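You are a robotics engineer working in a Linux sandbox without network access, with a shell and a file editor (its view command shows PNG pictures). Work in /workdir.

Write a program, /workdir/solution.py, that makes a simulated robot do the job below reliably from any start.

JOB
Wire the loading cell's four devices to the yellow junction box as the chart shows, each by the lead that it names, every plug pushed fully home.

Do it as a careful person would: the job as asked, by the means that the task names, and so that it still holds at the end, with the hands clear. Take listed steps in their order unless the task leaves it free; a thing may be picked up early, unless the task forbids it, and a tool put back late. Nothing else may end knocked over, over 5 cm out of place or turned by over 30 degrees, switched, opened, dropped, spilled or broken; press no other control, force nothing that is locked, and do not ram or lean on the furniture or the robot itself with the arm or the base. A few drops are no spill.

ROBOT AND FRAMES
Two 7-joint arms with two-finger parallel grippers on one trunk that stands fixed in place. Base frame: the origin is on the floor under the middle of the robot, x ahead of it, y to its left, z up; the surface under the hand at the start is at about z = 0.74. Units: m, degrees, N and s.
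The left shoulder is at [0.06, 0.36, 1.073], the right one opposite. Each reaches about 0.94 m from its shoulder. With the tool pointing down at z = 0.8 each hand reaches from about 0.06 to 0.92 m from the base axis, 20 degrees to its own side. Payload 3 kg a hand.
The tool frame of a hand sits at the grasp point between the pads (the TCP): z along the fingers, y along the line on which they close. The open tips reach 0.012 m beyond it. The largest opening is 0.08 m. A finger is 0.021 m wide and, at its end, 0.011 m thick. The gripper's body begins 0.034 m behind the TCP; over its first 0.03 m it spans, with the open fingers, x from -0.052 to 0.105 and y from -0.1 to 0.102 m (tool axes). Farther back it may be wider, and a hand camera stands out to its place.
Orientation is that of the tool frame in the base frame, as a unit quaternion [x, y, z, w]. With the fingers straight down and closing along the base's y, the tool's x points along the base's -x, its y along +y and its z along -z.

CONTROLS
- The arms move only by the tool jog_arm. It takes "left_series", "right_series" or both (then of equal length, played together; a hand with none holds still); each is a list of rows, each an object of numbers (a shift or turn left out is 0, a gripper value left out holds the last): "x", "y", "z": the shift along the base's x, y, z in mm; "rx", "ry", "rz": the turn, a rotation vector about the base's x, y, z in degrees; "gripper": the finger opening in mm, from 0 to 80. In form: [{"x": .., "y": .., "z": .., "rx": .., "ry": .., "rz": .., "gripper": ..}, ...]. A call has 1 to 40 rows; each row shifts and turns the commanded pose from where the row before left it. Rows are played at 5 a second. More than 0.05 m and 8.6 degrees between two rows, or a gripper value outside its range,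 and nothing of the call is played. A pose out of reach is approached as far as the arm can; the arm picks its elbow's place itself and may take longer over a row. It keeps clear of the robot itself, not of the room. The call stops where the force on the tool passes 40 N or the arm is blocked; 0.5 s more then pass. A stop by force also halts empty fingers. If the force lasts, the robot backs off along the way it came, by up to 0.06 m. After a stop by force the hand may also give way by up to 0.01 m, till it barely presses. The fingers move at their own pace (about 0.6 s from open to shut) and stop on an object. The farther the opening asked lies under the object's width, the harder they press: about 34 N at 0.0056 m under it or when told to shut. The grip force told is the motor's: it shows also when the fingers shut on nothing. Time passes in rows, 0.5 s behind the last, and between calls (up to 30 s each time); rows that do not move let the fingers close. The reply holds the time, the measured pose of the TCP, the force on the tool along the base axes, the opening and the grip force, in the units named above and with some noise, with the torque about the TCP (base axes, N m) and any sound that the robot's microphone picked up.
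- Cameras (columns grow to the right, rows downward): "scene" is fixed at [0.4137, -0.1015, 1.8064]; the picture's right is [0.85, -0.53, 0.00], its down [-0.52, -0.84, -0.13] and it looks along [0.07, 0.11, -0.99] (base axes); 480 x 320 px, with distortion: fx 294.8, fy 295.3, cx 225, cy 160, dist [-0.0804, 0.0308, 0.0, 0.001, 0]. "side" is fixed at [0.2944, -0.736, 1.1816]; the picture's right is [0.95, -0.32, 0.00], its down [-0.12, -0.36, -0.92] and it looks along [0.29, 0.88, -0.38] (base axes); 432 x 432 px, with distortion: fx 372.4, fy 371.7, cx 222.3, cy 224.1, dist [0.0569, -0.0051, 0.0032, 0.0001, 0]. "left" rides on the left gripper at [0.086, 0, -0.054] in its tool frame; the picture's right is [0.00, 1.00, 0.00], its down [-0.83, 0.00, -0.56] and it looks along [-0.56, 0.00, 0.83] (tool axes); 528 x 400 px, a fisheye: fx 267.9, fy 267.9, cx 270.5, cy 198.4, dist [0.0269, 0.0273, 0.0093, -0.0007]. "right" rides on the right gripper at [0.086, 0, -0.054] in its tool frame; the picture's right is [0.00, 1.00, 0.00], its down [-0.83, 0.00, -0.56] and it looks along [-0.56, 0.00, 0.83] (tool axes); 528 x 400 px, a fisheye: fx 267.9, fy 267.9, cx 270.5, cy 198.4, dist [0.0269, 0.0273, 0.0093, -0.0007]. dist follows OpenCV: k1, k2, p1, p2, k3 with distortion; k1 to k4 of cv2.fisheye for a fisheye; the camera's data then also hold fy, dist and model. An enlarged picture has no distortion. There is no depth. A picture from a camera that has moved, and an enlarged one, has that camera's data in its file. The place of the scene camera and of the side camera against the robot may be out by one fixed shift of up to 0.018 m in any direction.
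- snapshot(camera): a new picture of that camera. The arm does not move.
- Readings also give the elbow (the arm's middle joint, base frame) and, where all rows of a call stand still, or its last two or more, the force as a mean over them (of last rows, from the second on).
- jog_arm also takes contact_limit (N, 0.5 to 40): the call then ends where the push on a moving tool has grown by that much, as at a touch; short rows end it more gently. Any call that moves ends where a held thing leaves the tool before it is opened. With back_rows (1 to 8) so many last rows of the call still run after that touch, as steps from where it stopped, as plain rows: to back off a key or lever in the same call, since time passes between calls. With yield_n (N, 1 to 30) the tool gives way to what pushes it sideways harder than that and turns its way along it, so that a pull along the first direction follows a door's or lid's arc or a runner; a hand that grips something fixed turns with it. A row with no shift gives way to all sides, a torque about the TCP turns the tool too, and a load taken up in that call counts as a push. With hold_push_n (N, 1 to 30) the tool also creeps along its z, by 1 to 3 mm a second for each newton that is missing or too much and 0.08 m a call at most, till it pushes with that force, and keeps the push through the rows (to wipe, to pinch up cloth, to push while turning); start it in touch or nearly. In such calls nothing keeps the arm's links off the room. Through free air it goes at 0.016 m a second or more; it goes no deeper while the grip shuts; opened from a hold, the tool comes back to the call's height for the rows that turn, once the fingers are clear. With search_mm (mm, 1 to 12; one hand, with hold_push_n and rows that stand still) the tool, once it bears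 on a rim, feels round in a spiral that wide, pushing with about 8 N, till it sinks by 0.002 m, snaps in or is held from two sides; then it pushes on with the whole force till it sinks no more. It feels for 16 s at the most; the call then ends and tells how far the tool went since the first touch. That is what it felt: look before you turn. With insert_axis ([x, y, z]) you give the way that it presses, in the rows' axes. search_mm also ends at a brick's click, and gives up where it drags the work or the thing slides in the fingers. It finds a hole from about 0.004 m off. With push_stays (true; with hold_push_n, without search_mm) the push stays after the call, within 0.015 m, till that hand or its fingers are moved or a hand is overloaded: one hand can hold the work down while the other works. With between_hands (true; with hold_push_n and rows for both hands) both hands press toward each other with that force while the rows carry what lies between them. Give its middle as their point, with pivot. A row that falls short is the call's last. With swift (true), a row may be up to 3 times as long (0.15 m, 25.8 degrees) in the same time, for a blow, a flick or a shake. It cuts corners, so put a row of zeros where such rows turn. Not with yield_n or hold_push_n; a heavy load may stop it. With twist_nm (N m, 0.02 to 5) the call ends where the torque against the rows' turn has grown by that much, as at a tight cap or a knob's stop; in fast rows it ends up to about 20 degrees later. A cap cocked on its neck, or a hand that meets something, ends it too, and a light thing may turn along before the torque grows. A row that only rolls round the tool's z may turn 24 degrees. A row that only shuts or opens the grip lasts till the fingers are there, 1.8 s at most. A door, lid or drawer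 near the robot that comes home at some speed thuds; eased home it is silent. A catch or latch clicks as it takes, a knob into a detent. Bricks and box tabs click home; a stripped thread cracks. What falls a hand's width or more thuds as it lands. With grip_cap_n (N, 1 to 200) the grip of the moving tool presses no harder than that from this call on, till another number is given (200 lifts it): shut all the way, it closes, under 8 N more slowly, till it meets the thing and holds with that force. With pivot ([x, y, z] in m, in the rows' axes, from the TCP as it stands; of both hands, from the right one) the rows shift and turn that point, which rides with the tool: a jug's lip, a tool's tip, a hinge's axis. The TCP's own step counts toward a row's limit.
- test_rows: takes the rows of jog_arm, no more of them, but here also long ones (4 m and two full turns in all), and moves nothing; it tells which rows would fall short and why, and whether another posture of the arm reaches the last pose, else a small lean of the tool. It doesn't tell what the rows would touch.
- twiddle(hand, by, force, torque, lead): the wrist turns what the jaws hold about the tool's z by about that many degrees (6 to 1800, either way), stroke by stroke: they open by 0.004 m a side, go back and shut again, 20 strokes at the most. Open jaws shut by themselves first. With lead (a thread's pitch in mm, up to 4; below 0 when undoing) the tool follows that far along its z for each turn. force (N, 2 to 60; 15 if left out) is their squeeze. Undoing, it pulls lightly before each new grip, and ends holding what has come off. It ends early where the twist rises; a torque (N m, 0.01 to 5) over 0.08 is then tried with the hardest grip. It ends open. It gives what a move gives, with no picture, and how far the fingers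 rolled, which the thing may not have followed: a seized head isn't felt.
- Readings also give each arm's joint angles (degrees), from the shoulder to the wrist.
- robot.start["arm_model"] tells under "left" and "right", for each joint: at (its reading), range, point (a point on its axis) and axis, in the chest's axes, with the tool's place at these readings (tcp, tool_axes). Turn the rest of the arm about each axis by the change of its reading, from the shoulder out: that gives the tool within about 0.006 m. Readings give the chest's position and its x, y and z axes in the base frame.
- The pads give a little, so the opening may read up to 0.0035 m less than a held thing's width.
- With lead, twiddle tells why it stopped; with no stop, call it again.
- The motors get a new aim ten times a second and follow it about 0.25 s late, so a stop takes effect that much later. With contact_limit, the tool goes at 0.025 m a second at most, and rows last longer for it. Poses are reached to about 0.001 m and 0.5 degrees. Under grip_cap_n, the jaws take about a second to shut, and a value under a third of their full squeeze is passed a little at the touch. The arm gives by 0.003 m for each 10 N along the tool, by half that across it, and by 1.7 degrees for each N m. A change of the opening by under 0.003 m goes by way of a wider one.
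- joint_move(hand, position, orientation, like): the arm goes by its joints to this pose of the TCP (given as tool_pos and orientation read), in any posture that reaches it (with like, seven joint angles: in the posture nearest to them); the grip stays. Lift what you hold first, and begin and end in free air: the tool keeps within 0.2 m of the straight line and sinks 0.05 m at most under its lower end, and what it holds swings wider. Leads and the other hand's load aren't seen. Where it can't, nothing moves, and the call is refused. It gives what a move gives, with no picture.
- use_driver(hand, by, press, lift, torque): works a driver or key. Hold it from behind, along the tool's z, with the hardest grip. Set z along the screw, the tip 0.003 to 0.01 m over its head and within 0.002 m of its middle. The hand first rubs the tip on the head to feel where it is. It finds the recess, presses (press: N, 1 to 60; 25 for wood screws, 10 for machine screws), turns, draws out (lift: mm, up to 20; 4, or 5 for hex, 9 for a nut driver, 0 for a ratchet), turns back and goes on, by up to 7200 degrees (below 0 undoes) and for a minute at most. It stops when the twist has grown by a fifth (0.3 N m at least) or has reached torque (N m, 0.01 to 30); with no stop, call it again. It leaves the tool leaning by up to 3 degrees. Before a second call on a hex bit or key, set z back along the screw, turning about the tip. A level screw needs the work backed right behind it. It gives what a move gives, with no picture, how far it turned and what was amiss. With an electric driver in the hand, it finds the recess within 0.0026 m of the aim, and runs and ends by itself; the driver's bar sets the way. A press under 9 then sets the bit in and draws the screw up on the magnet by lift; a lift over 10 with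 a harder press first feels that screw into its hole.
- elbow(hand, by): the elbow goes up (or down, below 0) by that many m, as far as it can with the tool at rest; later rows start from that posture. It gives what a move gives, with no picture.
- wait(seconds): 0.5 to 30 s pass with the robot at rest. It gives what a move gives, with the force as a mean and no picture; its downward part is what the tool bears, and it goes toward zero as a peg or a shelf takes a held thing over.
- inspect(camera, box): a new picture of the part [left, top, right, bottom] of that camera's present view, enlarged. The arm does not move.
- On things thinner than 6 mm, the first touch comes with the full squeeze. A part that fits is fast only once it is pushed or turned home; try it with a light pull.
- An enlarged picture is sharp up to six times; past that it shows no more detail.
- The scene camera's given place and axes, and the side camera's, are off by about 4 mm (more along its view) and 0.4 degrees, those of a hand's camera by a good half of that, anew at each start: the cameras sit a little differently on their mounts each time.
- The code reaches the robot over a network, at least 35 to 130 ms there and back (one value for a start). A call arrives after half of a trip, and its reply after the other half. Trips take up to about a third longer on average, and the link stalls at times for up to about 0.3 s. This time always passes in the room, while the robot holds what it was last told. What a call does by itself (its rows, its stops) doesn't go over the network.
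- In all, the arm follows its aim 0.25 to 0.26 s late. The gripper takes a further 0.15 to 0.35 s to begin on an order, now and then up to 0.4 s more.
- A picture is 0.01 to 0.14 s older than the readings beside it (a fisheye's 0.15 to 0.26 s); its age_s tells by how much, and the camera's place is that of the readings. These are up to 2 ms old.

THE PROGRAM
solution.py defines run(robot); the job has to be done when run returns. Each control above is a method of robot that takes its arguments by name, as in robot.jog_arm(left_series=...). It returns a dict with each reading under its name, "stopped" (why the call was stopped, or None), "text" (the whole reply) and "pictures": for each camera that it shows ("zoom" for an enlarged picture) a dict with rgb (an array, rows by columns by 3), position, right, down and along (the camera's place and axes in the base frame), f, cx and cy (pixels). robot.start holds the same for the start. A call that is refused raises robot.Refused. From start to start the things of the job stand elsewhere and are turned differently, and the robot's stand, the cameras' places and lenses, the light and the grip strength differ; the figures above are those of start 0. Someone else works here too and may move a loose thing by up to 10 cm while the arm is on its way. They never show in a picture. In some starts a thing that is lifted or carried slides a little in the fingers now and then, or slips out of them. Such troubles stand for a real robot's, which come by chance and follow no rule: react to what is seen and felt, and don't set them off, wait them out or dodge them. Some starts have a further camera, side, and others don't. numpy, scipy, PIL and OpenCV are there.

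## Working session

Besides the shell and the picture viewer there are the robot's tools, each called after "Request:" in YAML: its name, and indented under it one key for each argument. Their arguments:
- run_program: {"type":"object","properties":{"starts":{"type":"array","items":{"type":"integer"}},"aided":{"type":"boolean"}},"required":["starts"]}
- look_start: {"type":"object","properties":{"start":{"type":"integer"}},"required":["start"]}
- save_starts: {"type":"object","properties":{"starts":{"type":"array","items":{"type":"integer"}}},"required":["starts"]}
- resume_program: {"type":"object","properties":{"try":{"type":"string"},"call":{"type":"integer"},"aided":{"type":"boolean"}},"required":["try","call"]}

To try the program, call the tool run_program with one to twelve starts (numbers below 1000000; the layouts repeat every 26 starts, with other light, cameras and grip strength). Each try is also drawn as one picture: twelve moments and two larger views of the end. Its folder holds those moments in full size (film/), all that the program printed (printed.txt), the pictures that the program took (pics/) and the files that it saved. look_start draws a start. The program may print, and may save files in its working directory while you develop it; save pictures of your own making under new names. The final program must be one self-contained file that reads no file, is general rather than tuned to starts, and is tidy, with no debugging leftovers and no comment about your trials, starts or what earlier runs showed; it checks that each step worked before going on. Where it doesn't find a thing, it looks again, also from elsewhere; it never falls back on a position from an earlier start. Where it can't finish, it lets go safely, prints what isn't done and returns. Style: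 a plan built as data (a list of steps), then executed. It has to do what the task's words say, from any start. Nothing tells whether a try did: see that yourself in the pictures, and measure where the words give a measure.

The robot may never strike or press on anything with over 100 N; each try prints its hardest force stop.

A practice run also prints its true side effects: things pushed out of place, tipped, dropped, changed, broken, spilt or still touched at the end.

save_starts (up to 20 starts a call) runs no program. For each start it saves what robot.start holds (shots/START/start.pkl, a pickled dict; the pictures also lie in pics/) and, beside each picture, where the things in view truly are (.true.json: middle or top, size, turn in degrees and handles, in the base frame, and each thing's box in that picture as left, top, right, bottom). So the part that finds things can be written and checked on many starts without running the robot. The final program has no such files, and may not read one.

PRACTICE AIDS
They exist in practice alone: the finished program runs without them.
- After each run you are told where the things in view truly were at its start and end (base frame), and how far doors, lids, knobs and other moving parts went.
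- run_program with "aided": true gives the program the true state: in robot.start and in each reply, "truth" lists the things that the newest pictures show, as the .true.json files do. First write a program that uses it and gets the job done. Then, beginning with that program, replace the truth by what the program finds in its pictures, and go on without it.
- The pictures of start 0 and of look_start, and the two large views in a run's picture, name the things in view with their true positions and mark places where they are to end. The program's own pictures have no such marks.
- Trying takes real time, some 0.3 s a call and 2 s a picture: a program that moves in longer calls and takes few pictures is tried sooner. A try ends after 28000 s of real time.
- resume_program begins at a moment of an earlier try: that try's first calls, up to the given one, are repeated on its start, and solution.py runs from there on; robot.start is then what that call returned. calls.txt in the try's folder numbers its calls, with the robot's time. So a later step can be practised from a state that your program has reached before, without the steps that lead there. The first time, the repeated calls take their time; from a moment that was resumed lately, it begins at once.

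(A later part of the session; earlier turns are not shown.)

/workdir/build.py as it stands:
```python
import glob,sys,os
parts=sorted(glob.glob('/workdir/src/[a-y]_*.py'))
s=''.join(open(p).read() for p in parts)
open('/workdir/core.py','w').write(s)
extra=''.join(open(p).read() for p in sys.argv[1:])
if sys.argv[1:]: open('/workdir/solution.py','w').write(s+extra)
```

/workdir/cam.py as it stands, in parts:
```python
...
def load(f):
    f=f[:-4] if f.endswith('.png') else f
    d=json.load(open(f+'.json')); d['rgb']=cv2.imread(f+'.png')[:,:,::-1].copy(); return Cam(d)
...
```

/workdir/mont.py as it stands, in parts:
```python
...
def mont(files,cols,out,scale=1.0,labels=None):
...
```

```bash
cd /workdir && cat src/e_clearance.py src/f_leads.py src/m_arm.py
```

```text
# ---------------------------------------------------------------- room for the hand

@dataclass
class Block:
    """An upright box that stands on the table, given in the axes of the socket that it belongs to."""
    socket: Socket
    near: float
    far: float
    half_width: float
    height: float

    def distance(self, points):
        offset = points - self.socket.centre
        depth, aside = offset @ self.socket.axis, offset @ heading(self.socket.yaw + 90)
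        out = np.stack([np.maximum(self.near - depth, depth - self.far), np.abs(aside) - self.half_width,
                        points[..., 2] - TABLE_Z - self.height], -1)
        return np.linalg.norm(np.maximum(out, 0), axis=-1) + np.minimum(out.max(-1), 0)

    def corners(self):
        axes = np.array([self.socket.axis, heading(self.socket.yaw + 90), UP])
        foot = np.r_[self.socket.centre[:2], TABLE_Z]
        return foot + grid((self.near, self.far), (-self.half_width, self.half_width), (0, self.height)) @ axes


def blocks_of(socket, wired):
    """What stands at a socket: its fixture, and its plug with the stiff start of the cable if it is wired."""
    if socket.paint == "yellow":
        blocks = [Block(socket, 0.0, 0.08, 0.04, 0.085)]
    else:
        blocks = [Block(socket, 0.0, 0.06, 0.032, 0.095), Block(socket, 0.004, 0.06, 0.025, 0.145)]
    return blocks + [Block(socket, -PLUG_LENGTH - 0.004, 0.0, 0.0075, 0.05)] * wired


def box_edges(*spans):
    """Points along the edges of a box with these spans in x, y and z."""
    lines = []
    for k in range(3):
        run = np.linspace(*spans[k], int((spans[k][1] - spans[k][0]) / 0.008) + 2)
        lines += itertools.product(*(run if j == k else spans[j] for j in range(3)))
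    return np.array(lines)


HAND_BODY = np.vstack([box_edges((-0.021, 0.021), (-0.102, 0.102), (-0.1, -0.034)),
                       box_edges((-0.032, 0.032), (-0.05, 0.05), (-0.11, -0.064)),
                       box_edges((-0.052, -0.028), (-0.016, 0.016), (-0.084, -0.044)),
                       box_edges((0.07, 0.094), (-0.022, 0.022), (-0.08, -0.047)),
                       box_edges((0.094, 0.113), (-0.022, 0.022), (-0.09, -0.06))])


def clearance(blocks, place, turn, opening):
    """How far the hand at this pose stays from the blocks."""
    tip, root = opening / 2 + FINGER_THICKNESS, opening / 2 + 0.024
    points = np.vstack([HAND_BODY, box_edges((-0.0105, 0.0105), (-tip, tip), (-0.01, 0.012)),
                        box_edges((-0.0105, 0.0105), (-root, root), (-0.034, -0.02))])
    points = place + turn.apply(points)
    return min(float(block.distance(points).min()) for block in blocks)


# ---------------------------------------------------------------- leads on the table

def hidden_by(view, blocks):
    """The pixels in which the blocks or the camera's own open fingers may stand."""
    rows, columns = np.indices(view.rgb.shape[:2])
    aside, down = np.abs(columns - view.centre[0]) / view.f, (rows - view.centre[1]) / view.f
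    hidden = (((down > 0.27) & (aside > 0.28)) | (down > 0.55)).astype(np.uint8)
    for block in blocks:
        corners = block.corners()
        if view.depth(corners).min() > 0.01:
            cv2.fillConvexPoly(hidden, cv2.convexHull(view.project(corners).round().astype(np.int32)), 1)
    return cv2.dilate(hidden, np.ones((5, 5), np.uint8))


def disk(radius):
    return cv2.getStructuringElement(cv2.MORPH_ELLIPSE, (2 * int(round(radius)) + 1,) * 2)


class TableMap:
    """A stretch of the table seen from straight above, with the colour of the lead that covers each cell."""

    def __init__(self, view, low, high, cell, blocks):
        self.view, self.low, self.cell = view, np.array(low[:2], float), cell
        xs, ys = (np.arange(low[k], high[k], cell) for k in (0, 1))
        points = np.stack(np.broadcast_arrays(xs[:, None], ys[None, :], LIE_Z), -1)
        pixels = view.project(points)
        self.seen = view.holds(points, 1) & (view.sample(pixels, hidden_by(view, blocks)) == 0)
        self.bare, self.shade = self.against_table(view.sample(pixels) + 1.0)
        red, green, blue = np.moveaxis(self.shade / (self.shade.sum(2, keepdims=True) + 0.15), 2, 0)
        found = {"blue": (blue - red > 0.17) & (blue - green > 0.05),
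                 "green": green - np.maximum(red, blue) > 0.09,
                 "yellow": (green - blue > 0.17) & (red - blue > 0.2) & (red < 1.45 * green)}
        coloured = cv2.dilate(np.any(list(found.values()), 0).astype(np.uint8), disk(0.001 / cell)) > 0
        found["black"] = (self.shade.max(2) < 0.45) & ~coloured
        self.leads = {name: cv2.morphologyEx((mask & self.seen).astype(np.uint8), cv2.MORPH_CLOSE, disk(0.0016 / cell))
                      for name, mask in found.items()}

    def against_table(self, rgb):
        """Which cells show the bare table, and every cell's colour as a share of the bare table's there."""
        if self.seen.sum() < 100:
            return self.seen, np.ones_like(rgb)
        hue = rgb / rgb.sum(2, keepdims=True)
        level = np.median(rgb[self.seen])
        cast = np.median(hue[self.seen & (rgb.mean(2) > 0.5 * level)], 0)
        bare = self.seen & (np.abs(hue - cast).max(2) < 0.04) & (rgb.mean(2) > 0.4 * level)
        balanced = rgb / (3 * cast)
        grey = balanced.mean(2)
        for _ in range(2):
            weight = bare.astype(np.float32)
            total, count = (cv2.GaussianBlur(a, (0, 0), 0.012 / self.cell) for a in (grey * weight, weight))
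            light = (total + 0.001 * level) / (count + 0.001)
            bare &= grey > 0.7 * light
        return bare, balanced / light[..., None]

    def extent(self, inside):
        """The lowest and the highest corner of the table's top, as far as it runs on from a point on it."""
        low, high = np.full(2, -np.inf), np.full(2, np.inf)
        for k in (0, 1):
            seen, bare = self.seen.sum(1 - k), self.bare.sum(1 - k)
            off = self.low[k] + self.cell * np.nonzero((seen > 40) & (bare < 0.3 * seen))[0]
            low[k], high[k] = off[off < inside[k]].max(initial=-np.inf), off[off > inside[k]].min(initial=np.inf)
        return low, high

    def at(self, layer, points):
        """A layer's values under the points; 0 outside the map."""
        index = (np.asarray(points)[..., :2] - self.low) / self.cell
        return ndimage.map_coordinates(layer, np.moveaxis(index, -1, 0), output=np.float32, order=1)

    def places(self, mask):
        return self.low + np.argwhere(mask) * self.cell

    def plugs(self, lead):
        """The plugs of this colour that lie on the table, the clearest first."""
        mask = self.leads[lead]
        covered = np.any([other for name, other in self.leads.items() if name != lead], 0) | ~self.seen
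        likely = np.where(mask > 0, 1.0, 0.4 * covered).astype(np.float32)
        bulky = ndimage.uniform_filter(mask.astype(np.float32), int(0.011 / self.cell) | 1) > 0.68
        labels, count = ndimage.label(bulky)
        along, across = np.meshgrid(np.arange(-0.056, 0.0101, 0.002), np.arange(-0.012, 0.0121, 0.0015))
        radius = np.interp(-along, *np.array(PROFILE[1:] + [(PLUG_LENGTH + 1e-4, CABLE_R)]).T)
        inside = (np.abs(across) < radius - 0.0005) & (along < -NUT_LENGTH)
        outside = (np.abs(across) > radius + 0.0015) | (along > -NUT_LENGTH + 0.002)
        nut = (np.abs(across) < 0.006) & (along > -NUT_LENGTH + 0.002) & (along < 0.004)
        weight = inside / inside.sum() - 0.7 * outside / outside.sum() - 0.3 * nut / nut.sum()

        def best_at(spot, yaws, shifts):
            c, s = (f(np.radians(yaws))[:, None, None, None] for f in (np.cos, np.sin))
            u, v = along + 0.022 + shifts[:, 0, None, None], across + shifts[:, 1, None, None]
            score = (self.at(likely, spot + np.stack([u * c - v * s, u * s + v * c], -1)) * weight).sum((2, 3))
            i, j = np.unravel_index(score.argmax(), score.shape)
            nose = np.r_[spot, LIE_Z] + heading(yaws[i]) * (0.022 + shifts[j, 0]) + heading(yaws[i] + 90) * shifts[j, 1]
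            return Plug(lead, nose, heading(yaws[i]), float(score[i, j]))

        found = []
        for label in range(1, count + 1):
            cells = self.places(labels == label)
            for spot in spread_out(cells[np.argsort(np.linalg.norm(cells - cells.mean(0), axis=1))], 0.014)[:4]:
                rough = best_at(spot, np.arange(0.0, 360, 12), grid(np.arange(-0.009, 0.01, 0.003), (-0.003, 0, 0.003)))
                if rough.score > 0.35:
                    found.append(best_at(rough.nose[:2] - 0.022 * rough.axis[:2], rough.yaw + np.arange(-9.0, 10, 3),
                                         grid(np.arange(-0.003, 0.0031, 0.001), np.arange(-0.002, 0.0021, 0.0007))))
        return distinct([plug for plug in found if plug.score > 0.5])


def spread_out(points, gap):
    """The points, without those that lie within the gap of an earlier one."""
    kept = []
    while len(points):
        kept.append(points[0])
        points = points[np.linalg.norm(points - points[0], axis=1) > gap]
    return kept


def distinct(plugs):
    """The plugs, the clearest first, without second sightings of the same one."""
    kept = []
    for plug in sorted(plugs, key=lambda plug: -plug.score):
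        offsets = [(plug.middle - other.middle, other.axis) for other in kept]
        if all(abs(d @ axis) > 0.03 or np.linalg.norm(d - (d @ axis) * axis) > 0.011 for d, axis in offsets):
            kept.append(plug)
    return kept


# ---------------------------------------------------------------- arms

class Arm:
    """One arm with its camera. It keeps the pose last asked of it, since rows are steps from there."""

    def __init__(self, robot, side):
        self.robot, self.side = robot, side
        self.reply = robot.start
        self.aim, self.aim_turn = self.place, self.turn
        self.mount = np.zeros(6)
        self.lens = robot.start["pictures"][side]
        camera = View(self.lens)
        self.eye = self.turn.inv().apply(camera.place - self.place)
        self.eye_axes = self.turn.inv().as_matrix() @ camera.axes
        model = robot.start["arm_model"][side]
        shoulder, elbow, wrist = (np.array(model["point"][k]) for k in (0, 3, 5))
        self.shoulder = shoulder + robot.start["chest position"]
        self.length = np.linalg.norm(elbow - shoulder) + np.linalg.norm(wrist - elbow)
        self.wrist_offset = np.linalg.norm(wrist - model["tcp"])

    def read(self, name):
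        return self.reply[f"{self.side}_{name}"]

    @property
    def place(self):
        return np.array(self.read("tool_pos"), float)

    @property
    def turn(self):
        return Rotation.from_quat(self.read("orientation"))

    @property
    def force(self):
        return np.array(self.reply.get(f"{self.side}_mean force", self.read("contact_force")), float)

    def spare_reach(self, place, turn):
        """How much farther the wrist could go from the shoulder at this pose."""
        return self.length - np.linalg.norm(place - turn.apply([0, 0, self.wrist_offset]) - self.shoulder)

    def rows(self, poses, step, turn_step=8.0):
        """Rows that lead through the poses, each a place and a turn."""
        rows, (place, turn) = [], (self.aim, self.aim_turn)
        for next_place, next_turn in poses:
            shift, swing = np.asarray(next_place) - place, (next_turn * turn.inv()).as_rotvec(degrees=True)
            count = int(np.ceil(max(np.linalg.norm(shift) / step, np.linalg.norm(swing) / turn_step, 1e-6)))
            values = np.r_[shift * 1000, swing] / count
            rows += [dict(zip(("x", "y", "z", "rx", "ry", "rz"), map(float, values))) for _ in range(count)]
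            place, turn = np.asarray(next_place, float), next_turn
        return rows

    def take(self, reply, place, turn):
        """Notes the reply to a move toward this pose and tells whether the tool got there."""
        self.reply = reply
        arrived = (not reply["stopped"] and np.linalg.norm(self.place - place) < 0.01
                   and (self.turn * turn.inv()).magnitude() < 0.06)
        self.aim, self.aim_turn = (np.array(place, float), turn) if arrived else (self.place, self.turn)
        return arrived

    def follow(self, poses, **options):
        return travel({self: poses}, **options)

    def move(self, place, turn=None, **options):
        return self.follow([(place, self.aim_turn if turn is None else turn)], **options)

    def grip(self, opening):
        self.reply = self.robot.jog_arm(**{f"{self.side}_series": [{"gripper": opening * 1000}, {"x": 0.0}]})

    def reaches(self, poses):
        rows = self.rows(poses, 0.15, 30.0)[:40]
        return not any("fall short" in key for key in self.robot.test_rows(**{f"{self.side}_series": rows}))

    def viewpoint(self, target, distance, yaw, lean, off_axis=0.0):
        """The pose from which the camera has the target that far away, off_axis short of its middle."""
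        turn = stance(yaw, lean)
        sight = self.eye_axes @ [0.0, -np.sin(np.radians(off_axis)), np.cos(np.radians(off_axis))]
        return np.asarray(target) - turn.apply(self.eye + sight * distance), turn

    def look(self, target, radius):
        """An enlarged picture of what lies within radius of the target."""
        axes = self.turn.as_matrix() @ self.eye_axes
        q = (np.asarray(target) - self.place - self.turn.apply(self.eye)) @ axes
        half = radius / np.linalg.norm(q) * (1 + (q[0] ** 2 + q[1] ** 2) / q[2] ** 2)
        corners = np.array([[[q[0] / q[2] + i * half, q[1] / q[2] + j * half, 1.0]] for i in (-1, 1) for j in (-1, 1)])
        lens = self.lens
        matrix = np.array([[lens["f"], 0, lens["cx"]], [0, lens["fy"], lens["cy"]], [0, 0, 1.0]])
        uv = cv2.fisheye.projectPoints(corners, np.zeros(3), np.zeros(3), matrix, np.array(lens["dist"], float))[0]
        uv = np.clip(uv.reshape(2, 2, 2), 0, lens["rgb"].shape[1::-1])
        box = [uv[0, :, 0].max(), uv[:, 0, 1].max(), uv[1, :, 0].min(), uv[:, 1, 1].min()]
        reply = self.robot.inspect(camera=self.side, box=[int(round(v)) for v in box])
        return View(reply["pictures"]["zoom"], self.mount)


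def travel(paths, opening=None, step=0.04, rest=0, **options):
    """Moves each arm through its poses, all at once, and rests for some rows; tells whether all arrived."""
    series = {arm: arm.rows(poses, step) for arm, poses in paths.items()}
    count = max(map(len, series.values())) + rest
    for rows in series.values():
        rows += [{"x": 0.0} for _ in range(count - len(rows))]
        if opening is not None:
            rows[0]["gripper"] = opening * 1000
    robot = next(iter(paths)).robot
    for k in range(0, count, 40):
        reply = robot.jog_arm(**{f"{arm.side}_series": rows[k:k + 40] for arm, rows in series.items()}, **options)
        if reply["stopped"]:
            break
    return all([arm.take(reply, *poses[-1]) for arm, poses in paths.items()])
```

```bash
cd /workdir && cat dev_rec.py exp3.py exp4.py ordA.py ordB.py
```

```text
import pickle, traceback
class Rec:
    """dev: records every call"""
    def __init__(s, robot):
        s.r=robot; s.start=robot.start; s.Refused=robot.Refused; s.calls=[('start',{},robot.start)]; s.log=open('log.txt','w')
    def __getattr__(s,name):
        def f(**kw):
            r=getattr(s.r,name)(**kw); s.calls.append((name,kw,r))
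            if name in('inspect','snapshot') and 'truth' in r: s.truth=r['truth']
            if name not in('inspect','snapshot','test_rows'):
                h='left' if ('left_series' in kw or kw.get('hand')=='left') else 'right'
                extra={k:v for k,v in r.items() if not k.startswith(('left','right','chest')) and k not in('text','pictures','truth','clock','stopped')}
                s.say(f"  #{len(s.calls)-1} t={r.get('clock')} {name} {h} n={len(kw.get(h+'_series',[]))} { {k:v for k,v in kw.items() if 'series' not in k} or ''} p={r.get(h+'_tool_pos')} F={r.get(h+'_contact_force')} T={r.get(h+'_ft_torque')} o={r.get(h+'_opening')} j={[round(x) for x in r.get(h+'_joint angles',[])]} {r['stopped'] or ''} {extra or ''}")
            else: s.say(f"  #{len(s.calls)-1} {name} {kw.get('camera','')} {r['text'][:300] if name=='test_rows' else ''}")
            return r
        return f
    def say(s,*a):
        print(*a,file=s.log,flush=True)
    def save(s):
        pickle.dump(s.calls,open('calls.pkl','wb'))

GRIP_HIGH=0.0082
def truth_plugs(R,lead):
    out=[]
    for t in R.truth:
        if t['name']==lead+' plug':
            ax=heading(t['yaw']+90,90-t['tilt'])
            out.append(Plug(lead,np.array(t['centre'])+0.017*ax+UP*0.0003,ax))
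    return out
class Cell:
    def __init__(s,R):
        s.R=R; s.arms={h:Arm(R,h) for h in HANDS}; s.wired={}
    def survey(s):
        arms=s.arms
        travel({a:[([0.45,0.21*HANDS[h],1.05],stance(0,20))] for h,a in arms.items()},rest=2)
        far=[(h,a.look([0.70,0.21*HANDS[h],0.78],0.3)) for h,a in arms.items()]
        S=find_sockets([v for _,v in far]); sight=[]
        def note(h,v):
            for k in S.values():
                if v.holds(k.centre,5):
                    rim=disc_outline(v,k)
                    if rim is not None: sight.append((h,v,k.name,rim))
        for h,v in far: note(h,v)
        order=sorted(S.values(),key=lambda k:k.centre[1])
        for h,a in arms.items():
            own=order[:5] if h=='right' else order[-5:]
            mid=(own[0].centre+own[-1].centre)/2
            for i,(yaw,lean,dist) in enumerate(((30,25,0.3),(0,-5,0.3),(-30,25,0.3),(0,22,0.24))):
                paths={a:[a.viewpoint(mid,dist,yaw*HANDS[h],lean,3)]}
                if i==0: paths.update(s.park_other(a))
                travel(paths,rest=2)
                note(h,a.look(mid,0.18))
        M=adjust_sockets(S,sight)
        for h,a in arms.items(): a.mount=M[h]
        s.S=S; s.mid=(S['port 1'].centre+S['port 6'].centre)/2; s.face=s.mid[0]
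    def park_other(s,a):
        return {b:[([0.42,0.45*HANDS[b.side],1.05],stance(0,0))] for b in s.arms.values() if b is not a}
    def overview(s):
        travel({a:[([s.face-0.16,s.mid[1]+0.23*HANDS[h],1.03],stance(0,-15))] for h,a in s.arms.items()},opening=0.08,rest=2)
        T=[]
        for h,a in s.arms.items():
            a.look([s.face-0.16,s.mid[1]+0.23*HANDS[h],TABLE_Z],0.3); T+=[t for t in s.R.truth if t not in T]
        s.R.truth=T
    def blocks(s):
        return [b for k in s.S.values() for b in blocks_of(k,k.name in s.wired)]
    def loose(s,lead):
        return [p for p in truth_plugs(s.R,lead) if all(np.linalg.norm(p.nose-k.centre)>0.015 for k in s.S.values())]
    def grasps(s,p,k):
        out=[]; B=s.blocks()
        for a in s.arms.values():
            for lean,back in((15,0.027),(22,0.0315)):
                sp,st=k.centre-k.axis*back+UP*GRIP_HIGH,stance(k.yaw,lean)
                if clearance(B,sp,st,0.022)<0.002: continue
                for off in(0,-10,10,-20,20):
                    g=p.nose-p.axis*back; g[2]+=GRIP_HIGH; t=stance(p.yaw+off,lean)
                    c=clearance(B,g,t,0.024); r=min(a.spare_reach(g,t),a.spare_reach(sp,st))
                    if c>0.003 and r>0.012: out.append((abs(off)*0.1+lean*0.02-min(r,0.12)*30,a,g,t,lean,back,c,r))
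        return sorted(out,key=lambda x:x[0])
    def wire(s,lead,name,pick):
        R=s.R; k=s.S[name]
        P=sorted(s.loose(lead),key=lambda p:p.nose[1])
        if not P: raise Setback('no plug')
        p=P[-1] if pick>0 else P[0]
        G=s.grasps(p,k)
        R.say('STEP',lead,name,'plug',((p.nose-s.mid)*1e3).round(),round(p.yaw),round(rise(p.axis)),[(g[1].side,g[4],round(g[6],3),round(g[7],3)) for g in G[:1]])
        if not G: raise Setback('no grasp')
        a=G[0][1]
        look=p.middle+[0.036,0,0]; look[2]=TABLE_Z+0.165
        travel({a:[(look,stance(0,0))],**s.park_other(a)},rest=2)
        a.look(p.middle-0.01*p.axis,0.08)
        p=min(s.loose(lead),key=lambda q:np.linalg.norm(q.nose-p.nose))
        G=[g for g in s.grasps(p,k) if g[1] is a]
        if not G: raise Setback('no grasp 2')
        _,_,g,t,lean,back,_,_=G[0]
        path=[(np.r_[g[:2],TABLE_Z+0.16],t),(g+UP*0.055,t)]
        if not a.reaches(path+[(g,t)]): raise Setback('unreachable')
        if not a.follow(path,opening=0.024,rest=2): raise Setback('hover')
        a.look(p.middle,0.045)
        p=min(s.loose(lead),key=lambda q:np.linalg.norm(q.nose-p.nose))
        G=[x for x in s.grasps(p,k) if x[1] is a and x[4]==lean]
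        if not G: raise Setback('no grasp 3')
        g,t=G[0][2:4]
        a.follow([(g+UP*0.03,t),(g+UP*0.012,t)],step=0.02)
        a.move(g,t,step=0.004,rest=2)
        a.grip(0)
        if not 0.012<a.read('opening')<0.0155: raise Setback('grip %s'%a.read('opening'))
        a.look(p.middle,0.025)
        hold=(g-p.nose); hold=np.array([-back,0,GRIP_HIGH])
        st=stance(k.yaw,lean); home=k.centre-k.axis*back+UP*GRIP_HIGH
        w1=g+UP*0.03
        w2=np.array([min(g[0],s.face-0.13),g[1]+0.25*(home[1]-g[1]),TABLE_Z+0.09])
        w3=home-k.axis*0.075+UP*0.04
        if not a.follow([(w1,t),(w2,t),(w3,st),(home-k.axis*0.03-UP*0.009,st)],step=0.025,rest=2): raise Setback('carry')
        a.look(k.centre-k.axis*0.035,0.025)
        q=min(truth_plugs(R,lead),key=lambda q:np.linalg.norm(q.nose-a.place))
        rel=a.place-q.nose
        R.say('   in hand',(rel*1e3).round(1),round(q.yaw),round(rise(q.axis)))
        if np.linalg.norm(rel-hold)>0.015: raise Setback('lost')
        home=k.centre+0.5*(rel+hold) if np.linalg.norm(rel-hold)<0.0015 else k.centre+rel
        a.move(home-k.axis*0.014,step=0.01,rest=1)
        e=home-k.axis*0.014-a.place
        a.move(a.aim+e*0.7+k.axis*0.021,step=0.002,contact_limit=17,rest=0)
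        R.say('   depth',((a.place-home)*1e3).round(1),a.force,a.reply.get('heard'))
        ok=a.reply.get('heard')=='snap'
        if not ok:
            a.move(home-k.axis*0.012,step=0.005)
            a.reply=R.jog_arm(**{a.side+'_series':[{'x':0.0}]*3},hold_push_n=16,search_mm=4,insert_axis=list(k.axis))
            a.aim,a.aim_turn=a.place,a.turn
            R.say('   search depth',((a.place-home)*1e3).round(1),a.force,a.reply.get('heard'))
            ok=a.reply.get('heard')=='snap'
        a.move(a.place,a.aim_turn)
        a.grip(0.022)
        a.follow([(a.aim+UP*0.03-k.axis*0.012,st),(home+UP*0.11-k.axis*0.05,stance(k.yaw,0))],rest=2)
        a.look(k.centre-k.axis*0.015,0.035)
        q=min(truth_plugs(R,lead),key=lambda q:np.linalg.norm(q.nose-k.centre))
        R.say('   seated',((q.nose-k.centre)*1e3).round(1))
        if np.linalg.norm(q.nose-k.centre)<0.005: s.wired[name]=lead
        else: raise Setback('not seated')
def run(robot):
    R=Rec(robot)
    try:
        c=Cell(R); c.survey()
        pickle.dump(({h:a.mount for h,a in c.arms.items()},{k:(s.centre,s.yaw,s.paint) for k,s in c.S.items()}),open('S.pkl','wb'))
        for lead,name,pick in ORDER:
            c.overview()
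            try: c.wire(lead,name,pick)
            except Setback as e:
                R.say('   SETBACK',e)
                for a in c.arms.values():
                    if a.place[2]<0.9:
                        a.grip(0.024); a.move(np.r_[a.aim[:2],0.91])
        c.overview()
        print(len(c.wired))
    finally: R.save()

GRIP_HIGH=0.0082
def truth_plugs(R,lead):
    out=[]
    for t in R.truth:
        if t['name']==lead+' plug':
            ax=heading(t['yaw']+90,90-t['tilt'])
            out.append(Plug(lead,np.array(t['centre'])+0.017*ax+UP*0.0003,ax))
    return out
class Cell:
    def __init__(s,R):
        s.R=R; s.arms={h:Arm(R,h) for h in HANDS}; s.wired={}
    def survey(s):
        arms=s.arms
        travel({a:[([0.45,0.21*HANDS[h],1.05],stance(0,20))] for h,a in arms.items()},rest=2)
        far=[(h,a.look([0.70,0.21*HANDS[h],0.78],0.3)) for h,a in arms.items()]
        S=find_sockets([v for _,v in far]); sight=[]
        def note(h,v):
            for k in S.values():
                if v.holds(k.centre,5):
                    rim=disc_outline(v,k)
                    if rim is not None: sight.append((h,v,k.name,rim))
        for h,v in far: note(h,v)
        order=sorted(S.values(),key=lambda k:k.centre[1])
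        for h,a in arms.items():
            own=order[:5] if h=='right' else order[-5:]
            mid=(own[0].centre+own[-1].centre)/2
            for i,(yaw,lean,dist) in enumerate(((30,25,0.3),(0,-5,0.3),(-30,25,0.3),(0,22,0.24))):
                paths={a:[a.viewpoint(mid,dist,yaw*HANDS[h],lean,3)]}
                if i==0: paths.update(s.park_other(a))
                travel(paths,rest=2)
                note(h,a.look(mid,0.18))
        M=adjust_sockets(S,sight)
        for h,a in arms.items(): a.mount=M[h]
        s.S=S; s.mid=(S['port 1'].centre+S['port 6'].centre)/2; s.face=s.mid[0]
    def park_other(s,a):
        return {b:[([0.42,0.45*HANDS[b.side],1.05],stance(0,0))] for b in s.arms.values() if b is not a}
    def overview(s):
        travel({a:[([s.face-0.16,s.mid[1]+0.23*HANDS[h],1.03],stance(0,-15))] for h,a in s.arms.items()},opening=0.08,rest=2)
        T=[]
        for h,a in s.arms.items():
            a.look([s.face-0.16,s.mid[1]+0.23*HANDS[h],TABLE_Z],0.3); T+=[t for t in s.R.truth if t not in T]
        s.R.truth=T
    def blocks(s):
        return [b for k in s.S.values() for b in blocks_of(k,k.name in s.wired)]
    def loose(s,lead):
        return [p for p in truth_plugs(s.R,lead) if all(np.linalg.norm(p.nose-k.centre)>0.015 for k in s.S.values())]
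    def grasps(s,p,k):
        out=[]; B=s.blocks()
        for a in s.arms.values():
            for lean,back in((15,0.027),(22,0.0315)):
                sp,st=k.centre-k.axis*back+UP*GRIP_HIGH,stance(k.yaw,lean)
                if clearance(B,sp,st,0.022)<0.002: continue
                for off in(0,-10,10,-20,20):
                    g=p.nose-p.axis*back; g[2]+=GRIP_HIGH; t=stance(p.yaw+off,lean)
                    c=clearance(B,g,t,0.024); r=min(a.spare_reach(g,t),a.spare_reach(sp,st))
                    if c>0.003 and r>0.012: out.append((abs(off)*0.1+lean*0.02-min(r,0.12)*30,a,g,t,lean,back,c,r))
        return sorted(out,key=lambda x:x[0])
    def wire(s,lead,name,pick):
        R=s.R; k=s.S[name]
        P=sorted(s.loose(lead),key=lambda p:p.nose[1])
        if not P: raise Setback('no plug')
        p=P[-1] if pick>0 else P[0]
        G=s.grasps(p,k)
        R.say('STEP',lead,name,'plug',((p.nose-s.mid)*1e3).round(),round(p.yaw),round(rise(p.axis)),[(g[1].side,g[4],round(g[6],3),round(g[7],3)) for g in G[:1]])
        if not G: raise Setback('no grasp')
        a=G[0][1]
        look=p.middle+[0.036,0,0]; look[2]=TABLE_Z+0.165
        travel({a:[(look,stance(0,0))],**s.park_other(a)},rest=2)
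        a.look(p.middle-0.01*p.axis,0.08)
        p=min(s.loose(lead),key=lambda q:np.linalg.norm(q.nose-p.nose))
        G=[g for g in s.grasps(p,k) if g[1] is a]
        if not G: raise Setback('no grasp 2')
        _,_,g,t,lean,back,_,_=G[0]
        path=[(np.r_[g[:2],TABLE_Z+0.16],t),(g+UP*0.055,t)]
        if not a.reaches(path+[(g,t)]): raise Setback('unreachable')
        if not a.follow(path,opening=0.024,rest=2): raise Setback('hover')
        a.look(p.middle,0.045)
        p=min(s.loose(lead),key=lambda q:np.linalg.norm(q.nose-p.nose))
        G=[x for x in s.grasps(p,k) if x[1] is a and x[4]==lean]
        if not G: raise Setback('no grasp 3')
        g,t=G[0][2:4]
        a.follow([(g+UP*0.03,t),(g+UP*0.012,t)],step=0.02)
        a.move(g,t,step=0.004,rest=2)
        a.grip(0)
        if not 0.012<a.read('opening')<0.0155: raise Setback('grip %s'%a.read('opening'))
        a.look(p.middle,0.025)
        hold=(g-p.nose); hold=np.array([-back,0,GRIP_HIGH])
        st=stance(k.yaw,lean); home=k.centre-k.axis*back+UP*GRIP_HIGH
        w1=g+UP*0.03
        w2=np.array([min(g[0],s.face-0.13),g[1]+0.25*(home[1]-g[1]),TABLE_Z+0.09])
        w3=home-k.axis*0.075+UP*0.04
        if not a.follow([(w1,t),(w2,t),(w3,st),(home-k.axis*0.03-UP*0.009,st)],step=0.025,rest=2): raise Setback('carry')
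        a.look(k.centre-k.axis*0.035,0.025)
        q=min(truth_plugs(R,lead),key=lambda q:np.linalg.norm(q.nose-a.place))
        rel=a.place-q.nose
        R.say('   in hand',(rel*1e3).round(1),round(q.yaw),round(rise(q.axis)))
        if np.linalg.norm(rel-hold)>0.015: raise Setback('lost')
        home=k.centre+0.5*(rel+hold) if np.linalg.norm(rel-hold)<0.0015 else k.centre+rel
        a.move(home-k.axis*0.014,step=0.01,rest=1)
        e=home-k.axis*0.014-a.place
        a.move(a.aim+e*0.7+k.axis*0.021,step=0.002,contact_limit=17,rest=0)
        R.say('   depth',((a.place-home)*1e3).round(1),a.force,a.reply.get('heard'))
        ok=a.reply.get('heard')=='snap'
        if not ok:
            a.move(home-k.axis*0.012,step=0.005)
            a.reply=R.jog_arm(**{a.side+'_series':[{'x':0.0}]*3},hold_push_n=16,search_mm=4,insert_axis=list(k.axis))
            a.aim,a.aim_turn=a.place,a.turn
            R.say('   search depth',((a.place-home)*1e3).round(1),a.force,a.reply.get('heard'))
            ok=a.reply.get('heard')=='snap'
        a.move(a.place,a.aim_turn)
        a.grip(0.022)
        a.follow([(a.aim+UP*0.03-k.axis*0.012,st),(home+UP*0.11-k.axis*0.05,stance(k.yaw,0))],rest=2)
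        a.look(k.centre-k.axis*0.015,0.035)
        q=min(truth_plugs(R,lead),key=lambda q:np.linalg.norm(q.nose-k.centre))
        R.say('   seated',((q.nose-k.centre)*1e3).round(1))
        if np.linalg.norm(q.nose-k.centre)<0.005: s.wired[name]=lead
        else: raise Setback('not seated')

def track(R,lead,mid,tag=''):
    T=R.calls[-1][2].get('truth',[])
    P=[x for x in T if x['name']==lead+' plug']
    R.say('T %-10s t=%5.1f'%(tag,R.calls[-1][2].get('clock',0)),' | '.join('%4.0f %4.0f z%2.0f %4.0f'%(*((np.array(p['centre'])+0.017*heading(p['yaw']+90)-[mid[0],mid[1],0.74])*1e3),wrap(p['yaw']+90)) for p in P))
def run(robot):
    R=Rec(robot)
    try:
        T0=robot.start['truth']; R.truth=T0
        c=Cell(R)
        key=[t for t in T0 if t['name']=='black lead'][0]['centre']
        variant={0.442:'lift',0.53:'drag',0.538:'low',0.576:'hold'}.get(key[0],'low')
        R.say(variant)
        c.survey()
        pickle.dump(({h:a.mount for h,a in c.arms.items()},{k:(s.centre,s.yaw,s.paint) for k,s in c.S.items()}),open('S.pkl','wb'))
        for lead,name,pick in(('blue','gripper valve',1),('yellow','door switch',-1),('black','port 2',-1)):
            c.overview(); k=c.S[name]
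            P=sorted(c.loose(lead),key=lambda p:p.nose[1]); p=P[-1] if pick>0 else P[0]
            G=c.grasps(p,k)
            if not G: R.say('no grasp',lead); continue
            _,a,g,t,lean,back,_,_=G[0]; g=g+UP*0.001
            R.say(lead)
            def wait(n,tag,dt=3):
                for i in range(n): R.wait(seconds=dt); track(R,lead,c.mid,tag)
            travel({a:[(np.r_[g[:2],0.9],t),(g+UP*0.03,t)],**c.park_other(a)},opening=0.024); track(R,lead,c.mid,'before')
            a.move(g,t,step=0.006,rest=1); a.grip(0); track(R,lead,c.mid,'gripped')
            st=stance(k.yaw,lean); home=k.centre-k.axis*back+UP*0.009
            if variant=='lift':
                wait(2,'held',4)
                a.move(g+UP*0.035,step=0.01); wait(4,'lifted',4)
                a.move(g,step=0.01); wait(1,'down')
            if variant=='drag':
                a.move(g+UP*0.003); a.move(g+UP*0.003+[0,0.08*pick,0],step=0.01); a.move(a.aim-UP*0.003); wait(2,'dragged',4)
            if variant in('low','hold'):
                w=home-k.axis*0.02; w[2]=g[2]+0.004
                a.follow([(g+UP*0.004,t),(w,st)],step=0.01); wait(2,'low',3)
                a.move(home-k.axis*0.014,step=0.01,rest=1); track(R,lead,c.mid,'up')
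                a.move(a.aim+k.axis*0.021,step=0.002,contact_limit=17); track(R,lead,c.mid,'in %s'%a.reply.get('heard'))
                if variant=='hold': wait(4,'held',4)
            a.grip(0.022); a.move(a.aim+UP*0.12-k.axis*0.02); wait(4,'free',5)
        c.overview()
    finally: R.save()
ORDER=[('black','port 2',-1),('green','port 6',-1),('blue','gripper valve',1),('yellow','door switch',-1),
       ('black','pocket sensor',1),('green','signal beacon',1),('blue','port 3',1),('yellow','port 4',1)]
ORDER=[('black','port 2',-1),('black','pocket sensor',1),('green','signal beacon',-1),('green','port 6',1),
       ('blue','port 3',1),('blue','gripper valve',1),('yellow','port 4',-1),('yellow','door switch',1)]
```

```bash
cd /workdir && cat dbg2.py ds.py ov.py t7.py trk.py mont.py; ls runs/009_start0 runs/009_start0/pics | head -40; ls shots | head -30
```

```text
from core import *
import pickle
from mont import mont
def loadrun(d):
    C=pickle.load(open(d+'/calls.pkl','rb'))
    M,S=pickle.load(open(d+'/S.pkl','rb'))
    S={k:Socket(k,p,c,y) for k,(c,y,p) in S.items()}
    def V(i): 
        return View(C[i][2]['pictures']['zoom'],M.get(C[i][1]['camera']))
    return C,M,S,V
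def crop(v,P,half,sc):
    c=v.project(P); A=np.array([[sc,0,half*sc-c[0]*sc],[0,sc,half*sc-c[1]*sc]])
    im=cv2.warpAffine(v.rgb[:,:,::-1].astype(np.uint8),A,(int(2*half*sc),)*2,flags=cv2.INTER_CUBIC)
    def line(pts,col=(0,0,255),closed=True):
        q=(v.project(pts)@A[:,:2].T+A[:,2])
        cv2.polylines(im,[np.round(q*16).astype(np.int32)],closed,col,1,cv2.LINE_AA,4)
    return im,line
def drawplug(v,plug,sc=1,half=None,gripped=False):
    im=cv2.resize(v.rgb[:,:,::-1].astype(np.uint8),None,fx=sc,fy=sc,interpolation=cv2.INTER_CUBIC)
    pts,_=plug_contours(plug,v.place,gripped); ok=in_plain_sight(plug,v.place,pts)
    for p,o in zip((v.project(pts)+0.5)*sc-0.5,ok):
        if o: cv2.circle(im,tuple(np.round(p*16).astype(int)),16,(0,0,255),-1,cv2.LINE_AA,4)
    if half:
        c=(v.project(plug.middle)*sc).astype(int); im=cv2.getRectSubPix(im,(2*half,2*half),(float(c[0]),float(c[1])))
    return im
def pose(C,i,h):
    r=C[i][2]; return np.array(r[h+'_tool_pos']),Rotation.from_quat(r[h+'_orientation'])
from core import *
import pickle,sys,glob,re
from dbg2 import loadrun,drawplug,crop,pose
from mont import mont
np.set_printoptions(precision=2,suppress=True,linewidth=200)
def tplugs(r,lead=None):
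    out=[]
    for t in r.get('truth',[]):
        if t['name'].endswith(' plug') and (lead is None or t['name'].startswith(lead)):
            ax=heading(t['yaw']+90,90-t['tilt']); out.append(Plug(t['name'].split()[0],np.array(t['centre'])+0.017*ax,ax))
    return out
def steps(d):
    """for exp3 runs: dict per step with indices of the looks"""
    out=[];cur=None
    for l in open(d+'/log.txt'):
        if l.startswith('STEP'):
            m=re.match(r'STEP (\w+) (.*) plug',l); cur=dict(lead=m[1],socket=m[2],looks=[]); out.append(cur)
        m=re.match(r'  #(\d+) inspect (\w+)',l)
        if m and cur is not None: cur['looks'].append(int(m[1])); 
    for s in out: s['looks']=s['looks'][:-2]
    return out
from core import *
import pickle,sys
from dbg2 import loadrun
from mont import mont
def topview(V,face,ymid,cell=0.002):
    xs=np.arange(face+0.12,face-0.36,-cell); ys=np.arange(ymid+0.6,ymid-0.6,-cell)
    P=np.stack(np.broadcast_arrays(xs[:,None],ys[None,:],LIE_Z),-1)
    im=np.zeros(P.shape,np.uint8)
    for v in V:
        ok=v.holds(P)&(np.sign(P[...,1]-ymid)==np.sign(v.place[1]-ymid))
        im[ok]=v.colours(P)[ok]
    return im[:,:,::-1].copy()
def overviews(d):
    C,M,S,V=loadrun(d); mid=(S['port 1'].centre+S['port 6'].centre)/2
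    out=[]
    for i in range(len(C)-1):
        if C[i][0]=='inspect' and C[i+1][0]=='inspect' and i>10 and C[i][1]['camera']!=C[i+1][1]['camera']:
            out.append((i,topview([V(i),V(i+1)],mid[0],mid[1])))
    return out
if __name__=='__main__':
    ims=[];lab=[]
    sel=eval(sys.argv[1])
    for d in sys.argv[2:]:
        o=overviews(d)
        for k in (sel or range(len(o))):
            if k<len(o): ims.append(o[k][1]); lab.append(d.split('start')[1]+':%d #%d'%(k,o[k][0]))
    mont(ims,3,'tmp/a.png',1.0,lab)
from ds import *
import time
COL=dict(blue=(255,80,0),green=(0,200,0),yellow=(0,220,255),black=(0,0,0))
def draw(m,plugs=(),sc=1):
    im=np.clip(m.shade[:,:,::-1]*200,0,255).astype(np.uint8); im[~m.seen]//=3
    b=np.full_like(im,255); b[~m.seen]=128; b[m.seen&~m.bare]=(220,200,220)
    for k,c in COL.items(): b[m.leads[k]>0]=c
    out=[]
    for i in (im,b):
        i=np.ascontiguousarray(i)
        for p in plugs:
            q=[((x[:2]-m.low)/m.cell)[::-1].round().astype(int) for x in(p.nose,p.nose+0.02*p.axis)]
            cv2.line(i,tuple(q[0]),tuple(q[1]),(0,0,255),2)
        out.append(i[::-1,::-1])
    return np.vstack(out)
if __name__=='__main__':
  ims=[];E=[];lab=[];n=0;tt=0
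  for d in sorted(glob.glob('runs/009_start*')+glob.glob('runs/010_start*')):
    C,M,S,V=loadrun(d); mid=(S['port 1'].centre+S['port 6'].centre)/2; ext=None
    for i in range(11,len(C)-1):
        if not(C[i][0]=='inspect' and C[i+1][0]=='inspect' and C[i][1]['camera']!=C[i+1][1]['camera']): continue
        for j in(i,i+1):
            v=V(j); T=tplugs(C[j][2])
            B=[b for s in S.values() for b in blocks_of(s,any(np.linalg.norm(t.nose-s.centre)<0.01 for t in T))]
            t0=time.time()
            if ext is None:
                m=TableMap(v,(mid[0]-0.45,v.place[1]-0.36),(mid[0]+0.05,v.place[1]+0.36),0.002,B); ext=m.extent(mid-[0.15,0,0]); print(d,ext[0]-mid[:2],ext[1]-mid[:2])
            m=TableMap(v,(ext[0][0]+0.003,v.place[1]-0.36),(mid[0]+0.06,v.place[1]+0.36),0.00125,B)
            P=[p for l in LEADS for p in m.plugs(l)]; tt+=time.time()-t0; n+=1
            bad=[]
            for p in P:
                t=min([t for t in T if t.lead==p.lead] or T,key=lambda t:np.linalg.norm(p.nose-t.nose))
                e=np.linalg.norm(p.nose-t.nose)*1e3
                if e>7 or t.lead!=p.lead or abs(wrap(p.yaw-t.yaw))>12: bad.append('FALSE %s %.2f e=%.0f/%.0f'%(p.lead,p.score,e,wrap(p.yaw-t.yaw)))
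                else: E.append(((p.nose-t.nose)@t.axis*1e3,(p.nose-t.nose)@heading(t.yaw+90)*1e3,wrap(p.yaw-t.yaw),p.score))
            for t in T:
                if t.nose[2]<0.765 and m.at(m.seen,[t.nose,t.tail]).min()>0.5 and not any(p.lead==t.lead and np.linalg.norm(p.nose-t.nose)<0.007 for p in P): bad.append('MISS %s %s'%(t.lead,(t.nose-mid)*1e3))
            if bad: print('  ',j,bad); ims.append(draw(m,P)); lab.append('%s %d'%(d[5:],j))
  print(n,tt/n,len(E),np.mean(E,0),np.std(E,0),np.min(E,0))
  if ims: mont(ims[:6],3,'tmp/a.png',1.0,lab)
from core import *
import pickle,sys
from dbg2 import loadrun
d=sys.argv[1]
C,M,S,V=loadrun(d); mid=(S['port 1'].centre+S['port 6'].centre)/2
for lead in sys.argv[2:]:
    print(d[-7:],lead); t=0; last=None; lt=-9
    for i,(n,kw,r) in enumerate(C):
        t=r.get('clock',t)
        P=[x for x in r.get('truth',[]) if x['name']==lead+' plug']
        if len(P)==2:
            a=np.array([[*((np.array(p['centre'])+0.017*heading(p['yaw']+90)-[mid[0],mid[1],0.74])*1e3),wrap(p['yaw']+90)] for p in P])
            s=' | '.join('%4.0f %4.0f z%2.0f %4.0f'%tuple(x) for x in a)
            if last is None or (np.abs(a-last).max()>2.5 and t-lt>2.5): print('  #%3d t=%5.1f'%(i,t),s); last=a; lt=t
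import sys,cv2,numpy as np
def mont(files,cols,out,scale=1.0,labels=None):
    ims=[cv2.imread(f) if isinstance(f,str) else f for f in files]
    ims=[cv2.resize(i,None,fx=scale,fy=scale,interpolation=cv2.INTER_AREA if scale<1 else cv2.INTER_CUBIC) for i in ims]
    h=max(i.shape[0] for i in ims);w=max(i.shape[1] for i in ims)
    rows=(len(ims)+cols-1)//cols
    M=np.zeros((rows*h,cols*w,3),np.uint8)
    for k,i in enumerate(ims):
        r,c=divmod(k,cols);M[r*h:r*h+i.shape[0],c*w:c*w+i.shape[1]]=i
        if labels: cv2.putText(M,str(labels[k]),(c*w+4,r*h+18),0,0.6,(0,0,255),2)
    cv2.imwrite(out,M)
if __name__=='__main__':
    import os
    fs=sys.argv[4:]
    mont(fs,int(sys.argv[2]),sys.argv[1],float(sys.argv[3]),[os.path.basename(f)[:-4] if 'shots' not in f else f.split('/')[1] for f in fs])
runs/009_start0:
S.pkl
calls.pkl
calls.txt
film
film.png
log.txt
pics
printed.txt
solution.py

runs/009_start0/pics:
000_left.json
000_left.png
000_right.json
000_right.png
000_scene.json
000_scene.png
000_side.json
000_side.png
002_zoom.json
002_zoom.png
003_zoom.json
003_zoom.png
006_zoom.json
006_zoom.png
008_zoom.json
008_zoom.png
010_zoom.json
010_zoom.png
013_zoom.json
013_zoom.png
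015_zoom.json
015_zoom.png
018_zoom.json
018_zoom.png
020_zoom.json
020_zoom.png
022_zoom.json
022_zoom.png
0
1
10
11
12
13
14
15
16
17
18
19
2
20
21
22
23
24
25
3
4
5
6
7
8
9
```

View /workdir/start0/pics/000_scene.png

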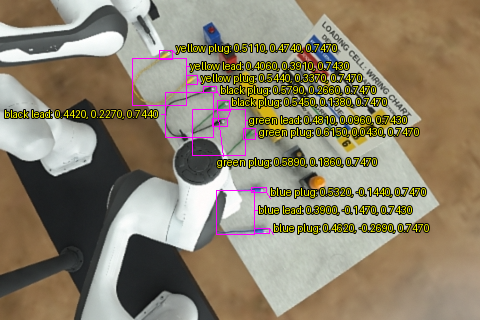

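View /workdir/start0/pics/000_side.png

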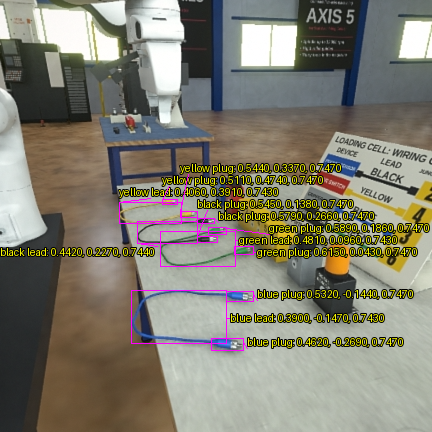

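```bash
cd /workdir && python3 build.py && python3 ov.py "[0,4,-1]" runs/009_start0 runs/009_start2 runs/009_start3 runs/009_start7 && python3 - <<'E'
import pickle,glob,cv2,numpy as np
from mont import mont
ims=[]
for d in sorted(glob.glob('runs/009_start*'))[:3]:
    C=pickle.load(open(d+'/calls.pkl','rb'))
    for i in (2,3): ims.append(np.array(C[i][2]['pictures']['zoom']['rgb'])[:,:,::-1].copy())
print(ims[0].shape)
mont(ims,2,'tmp/b.png',1.0)
E
```

```text
(528, 528, 3)
```

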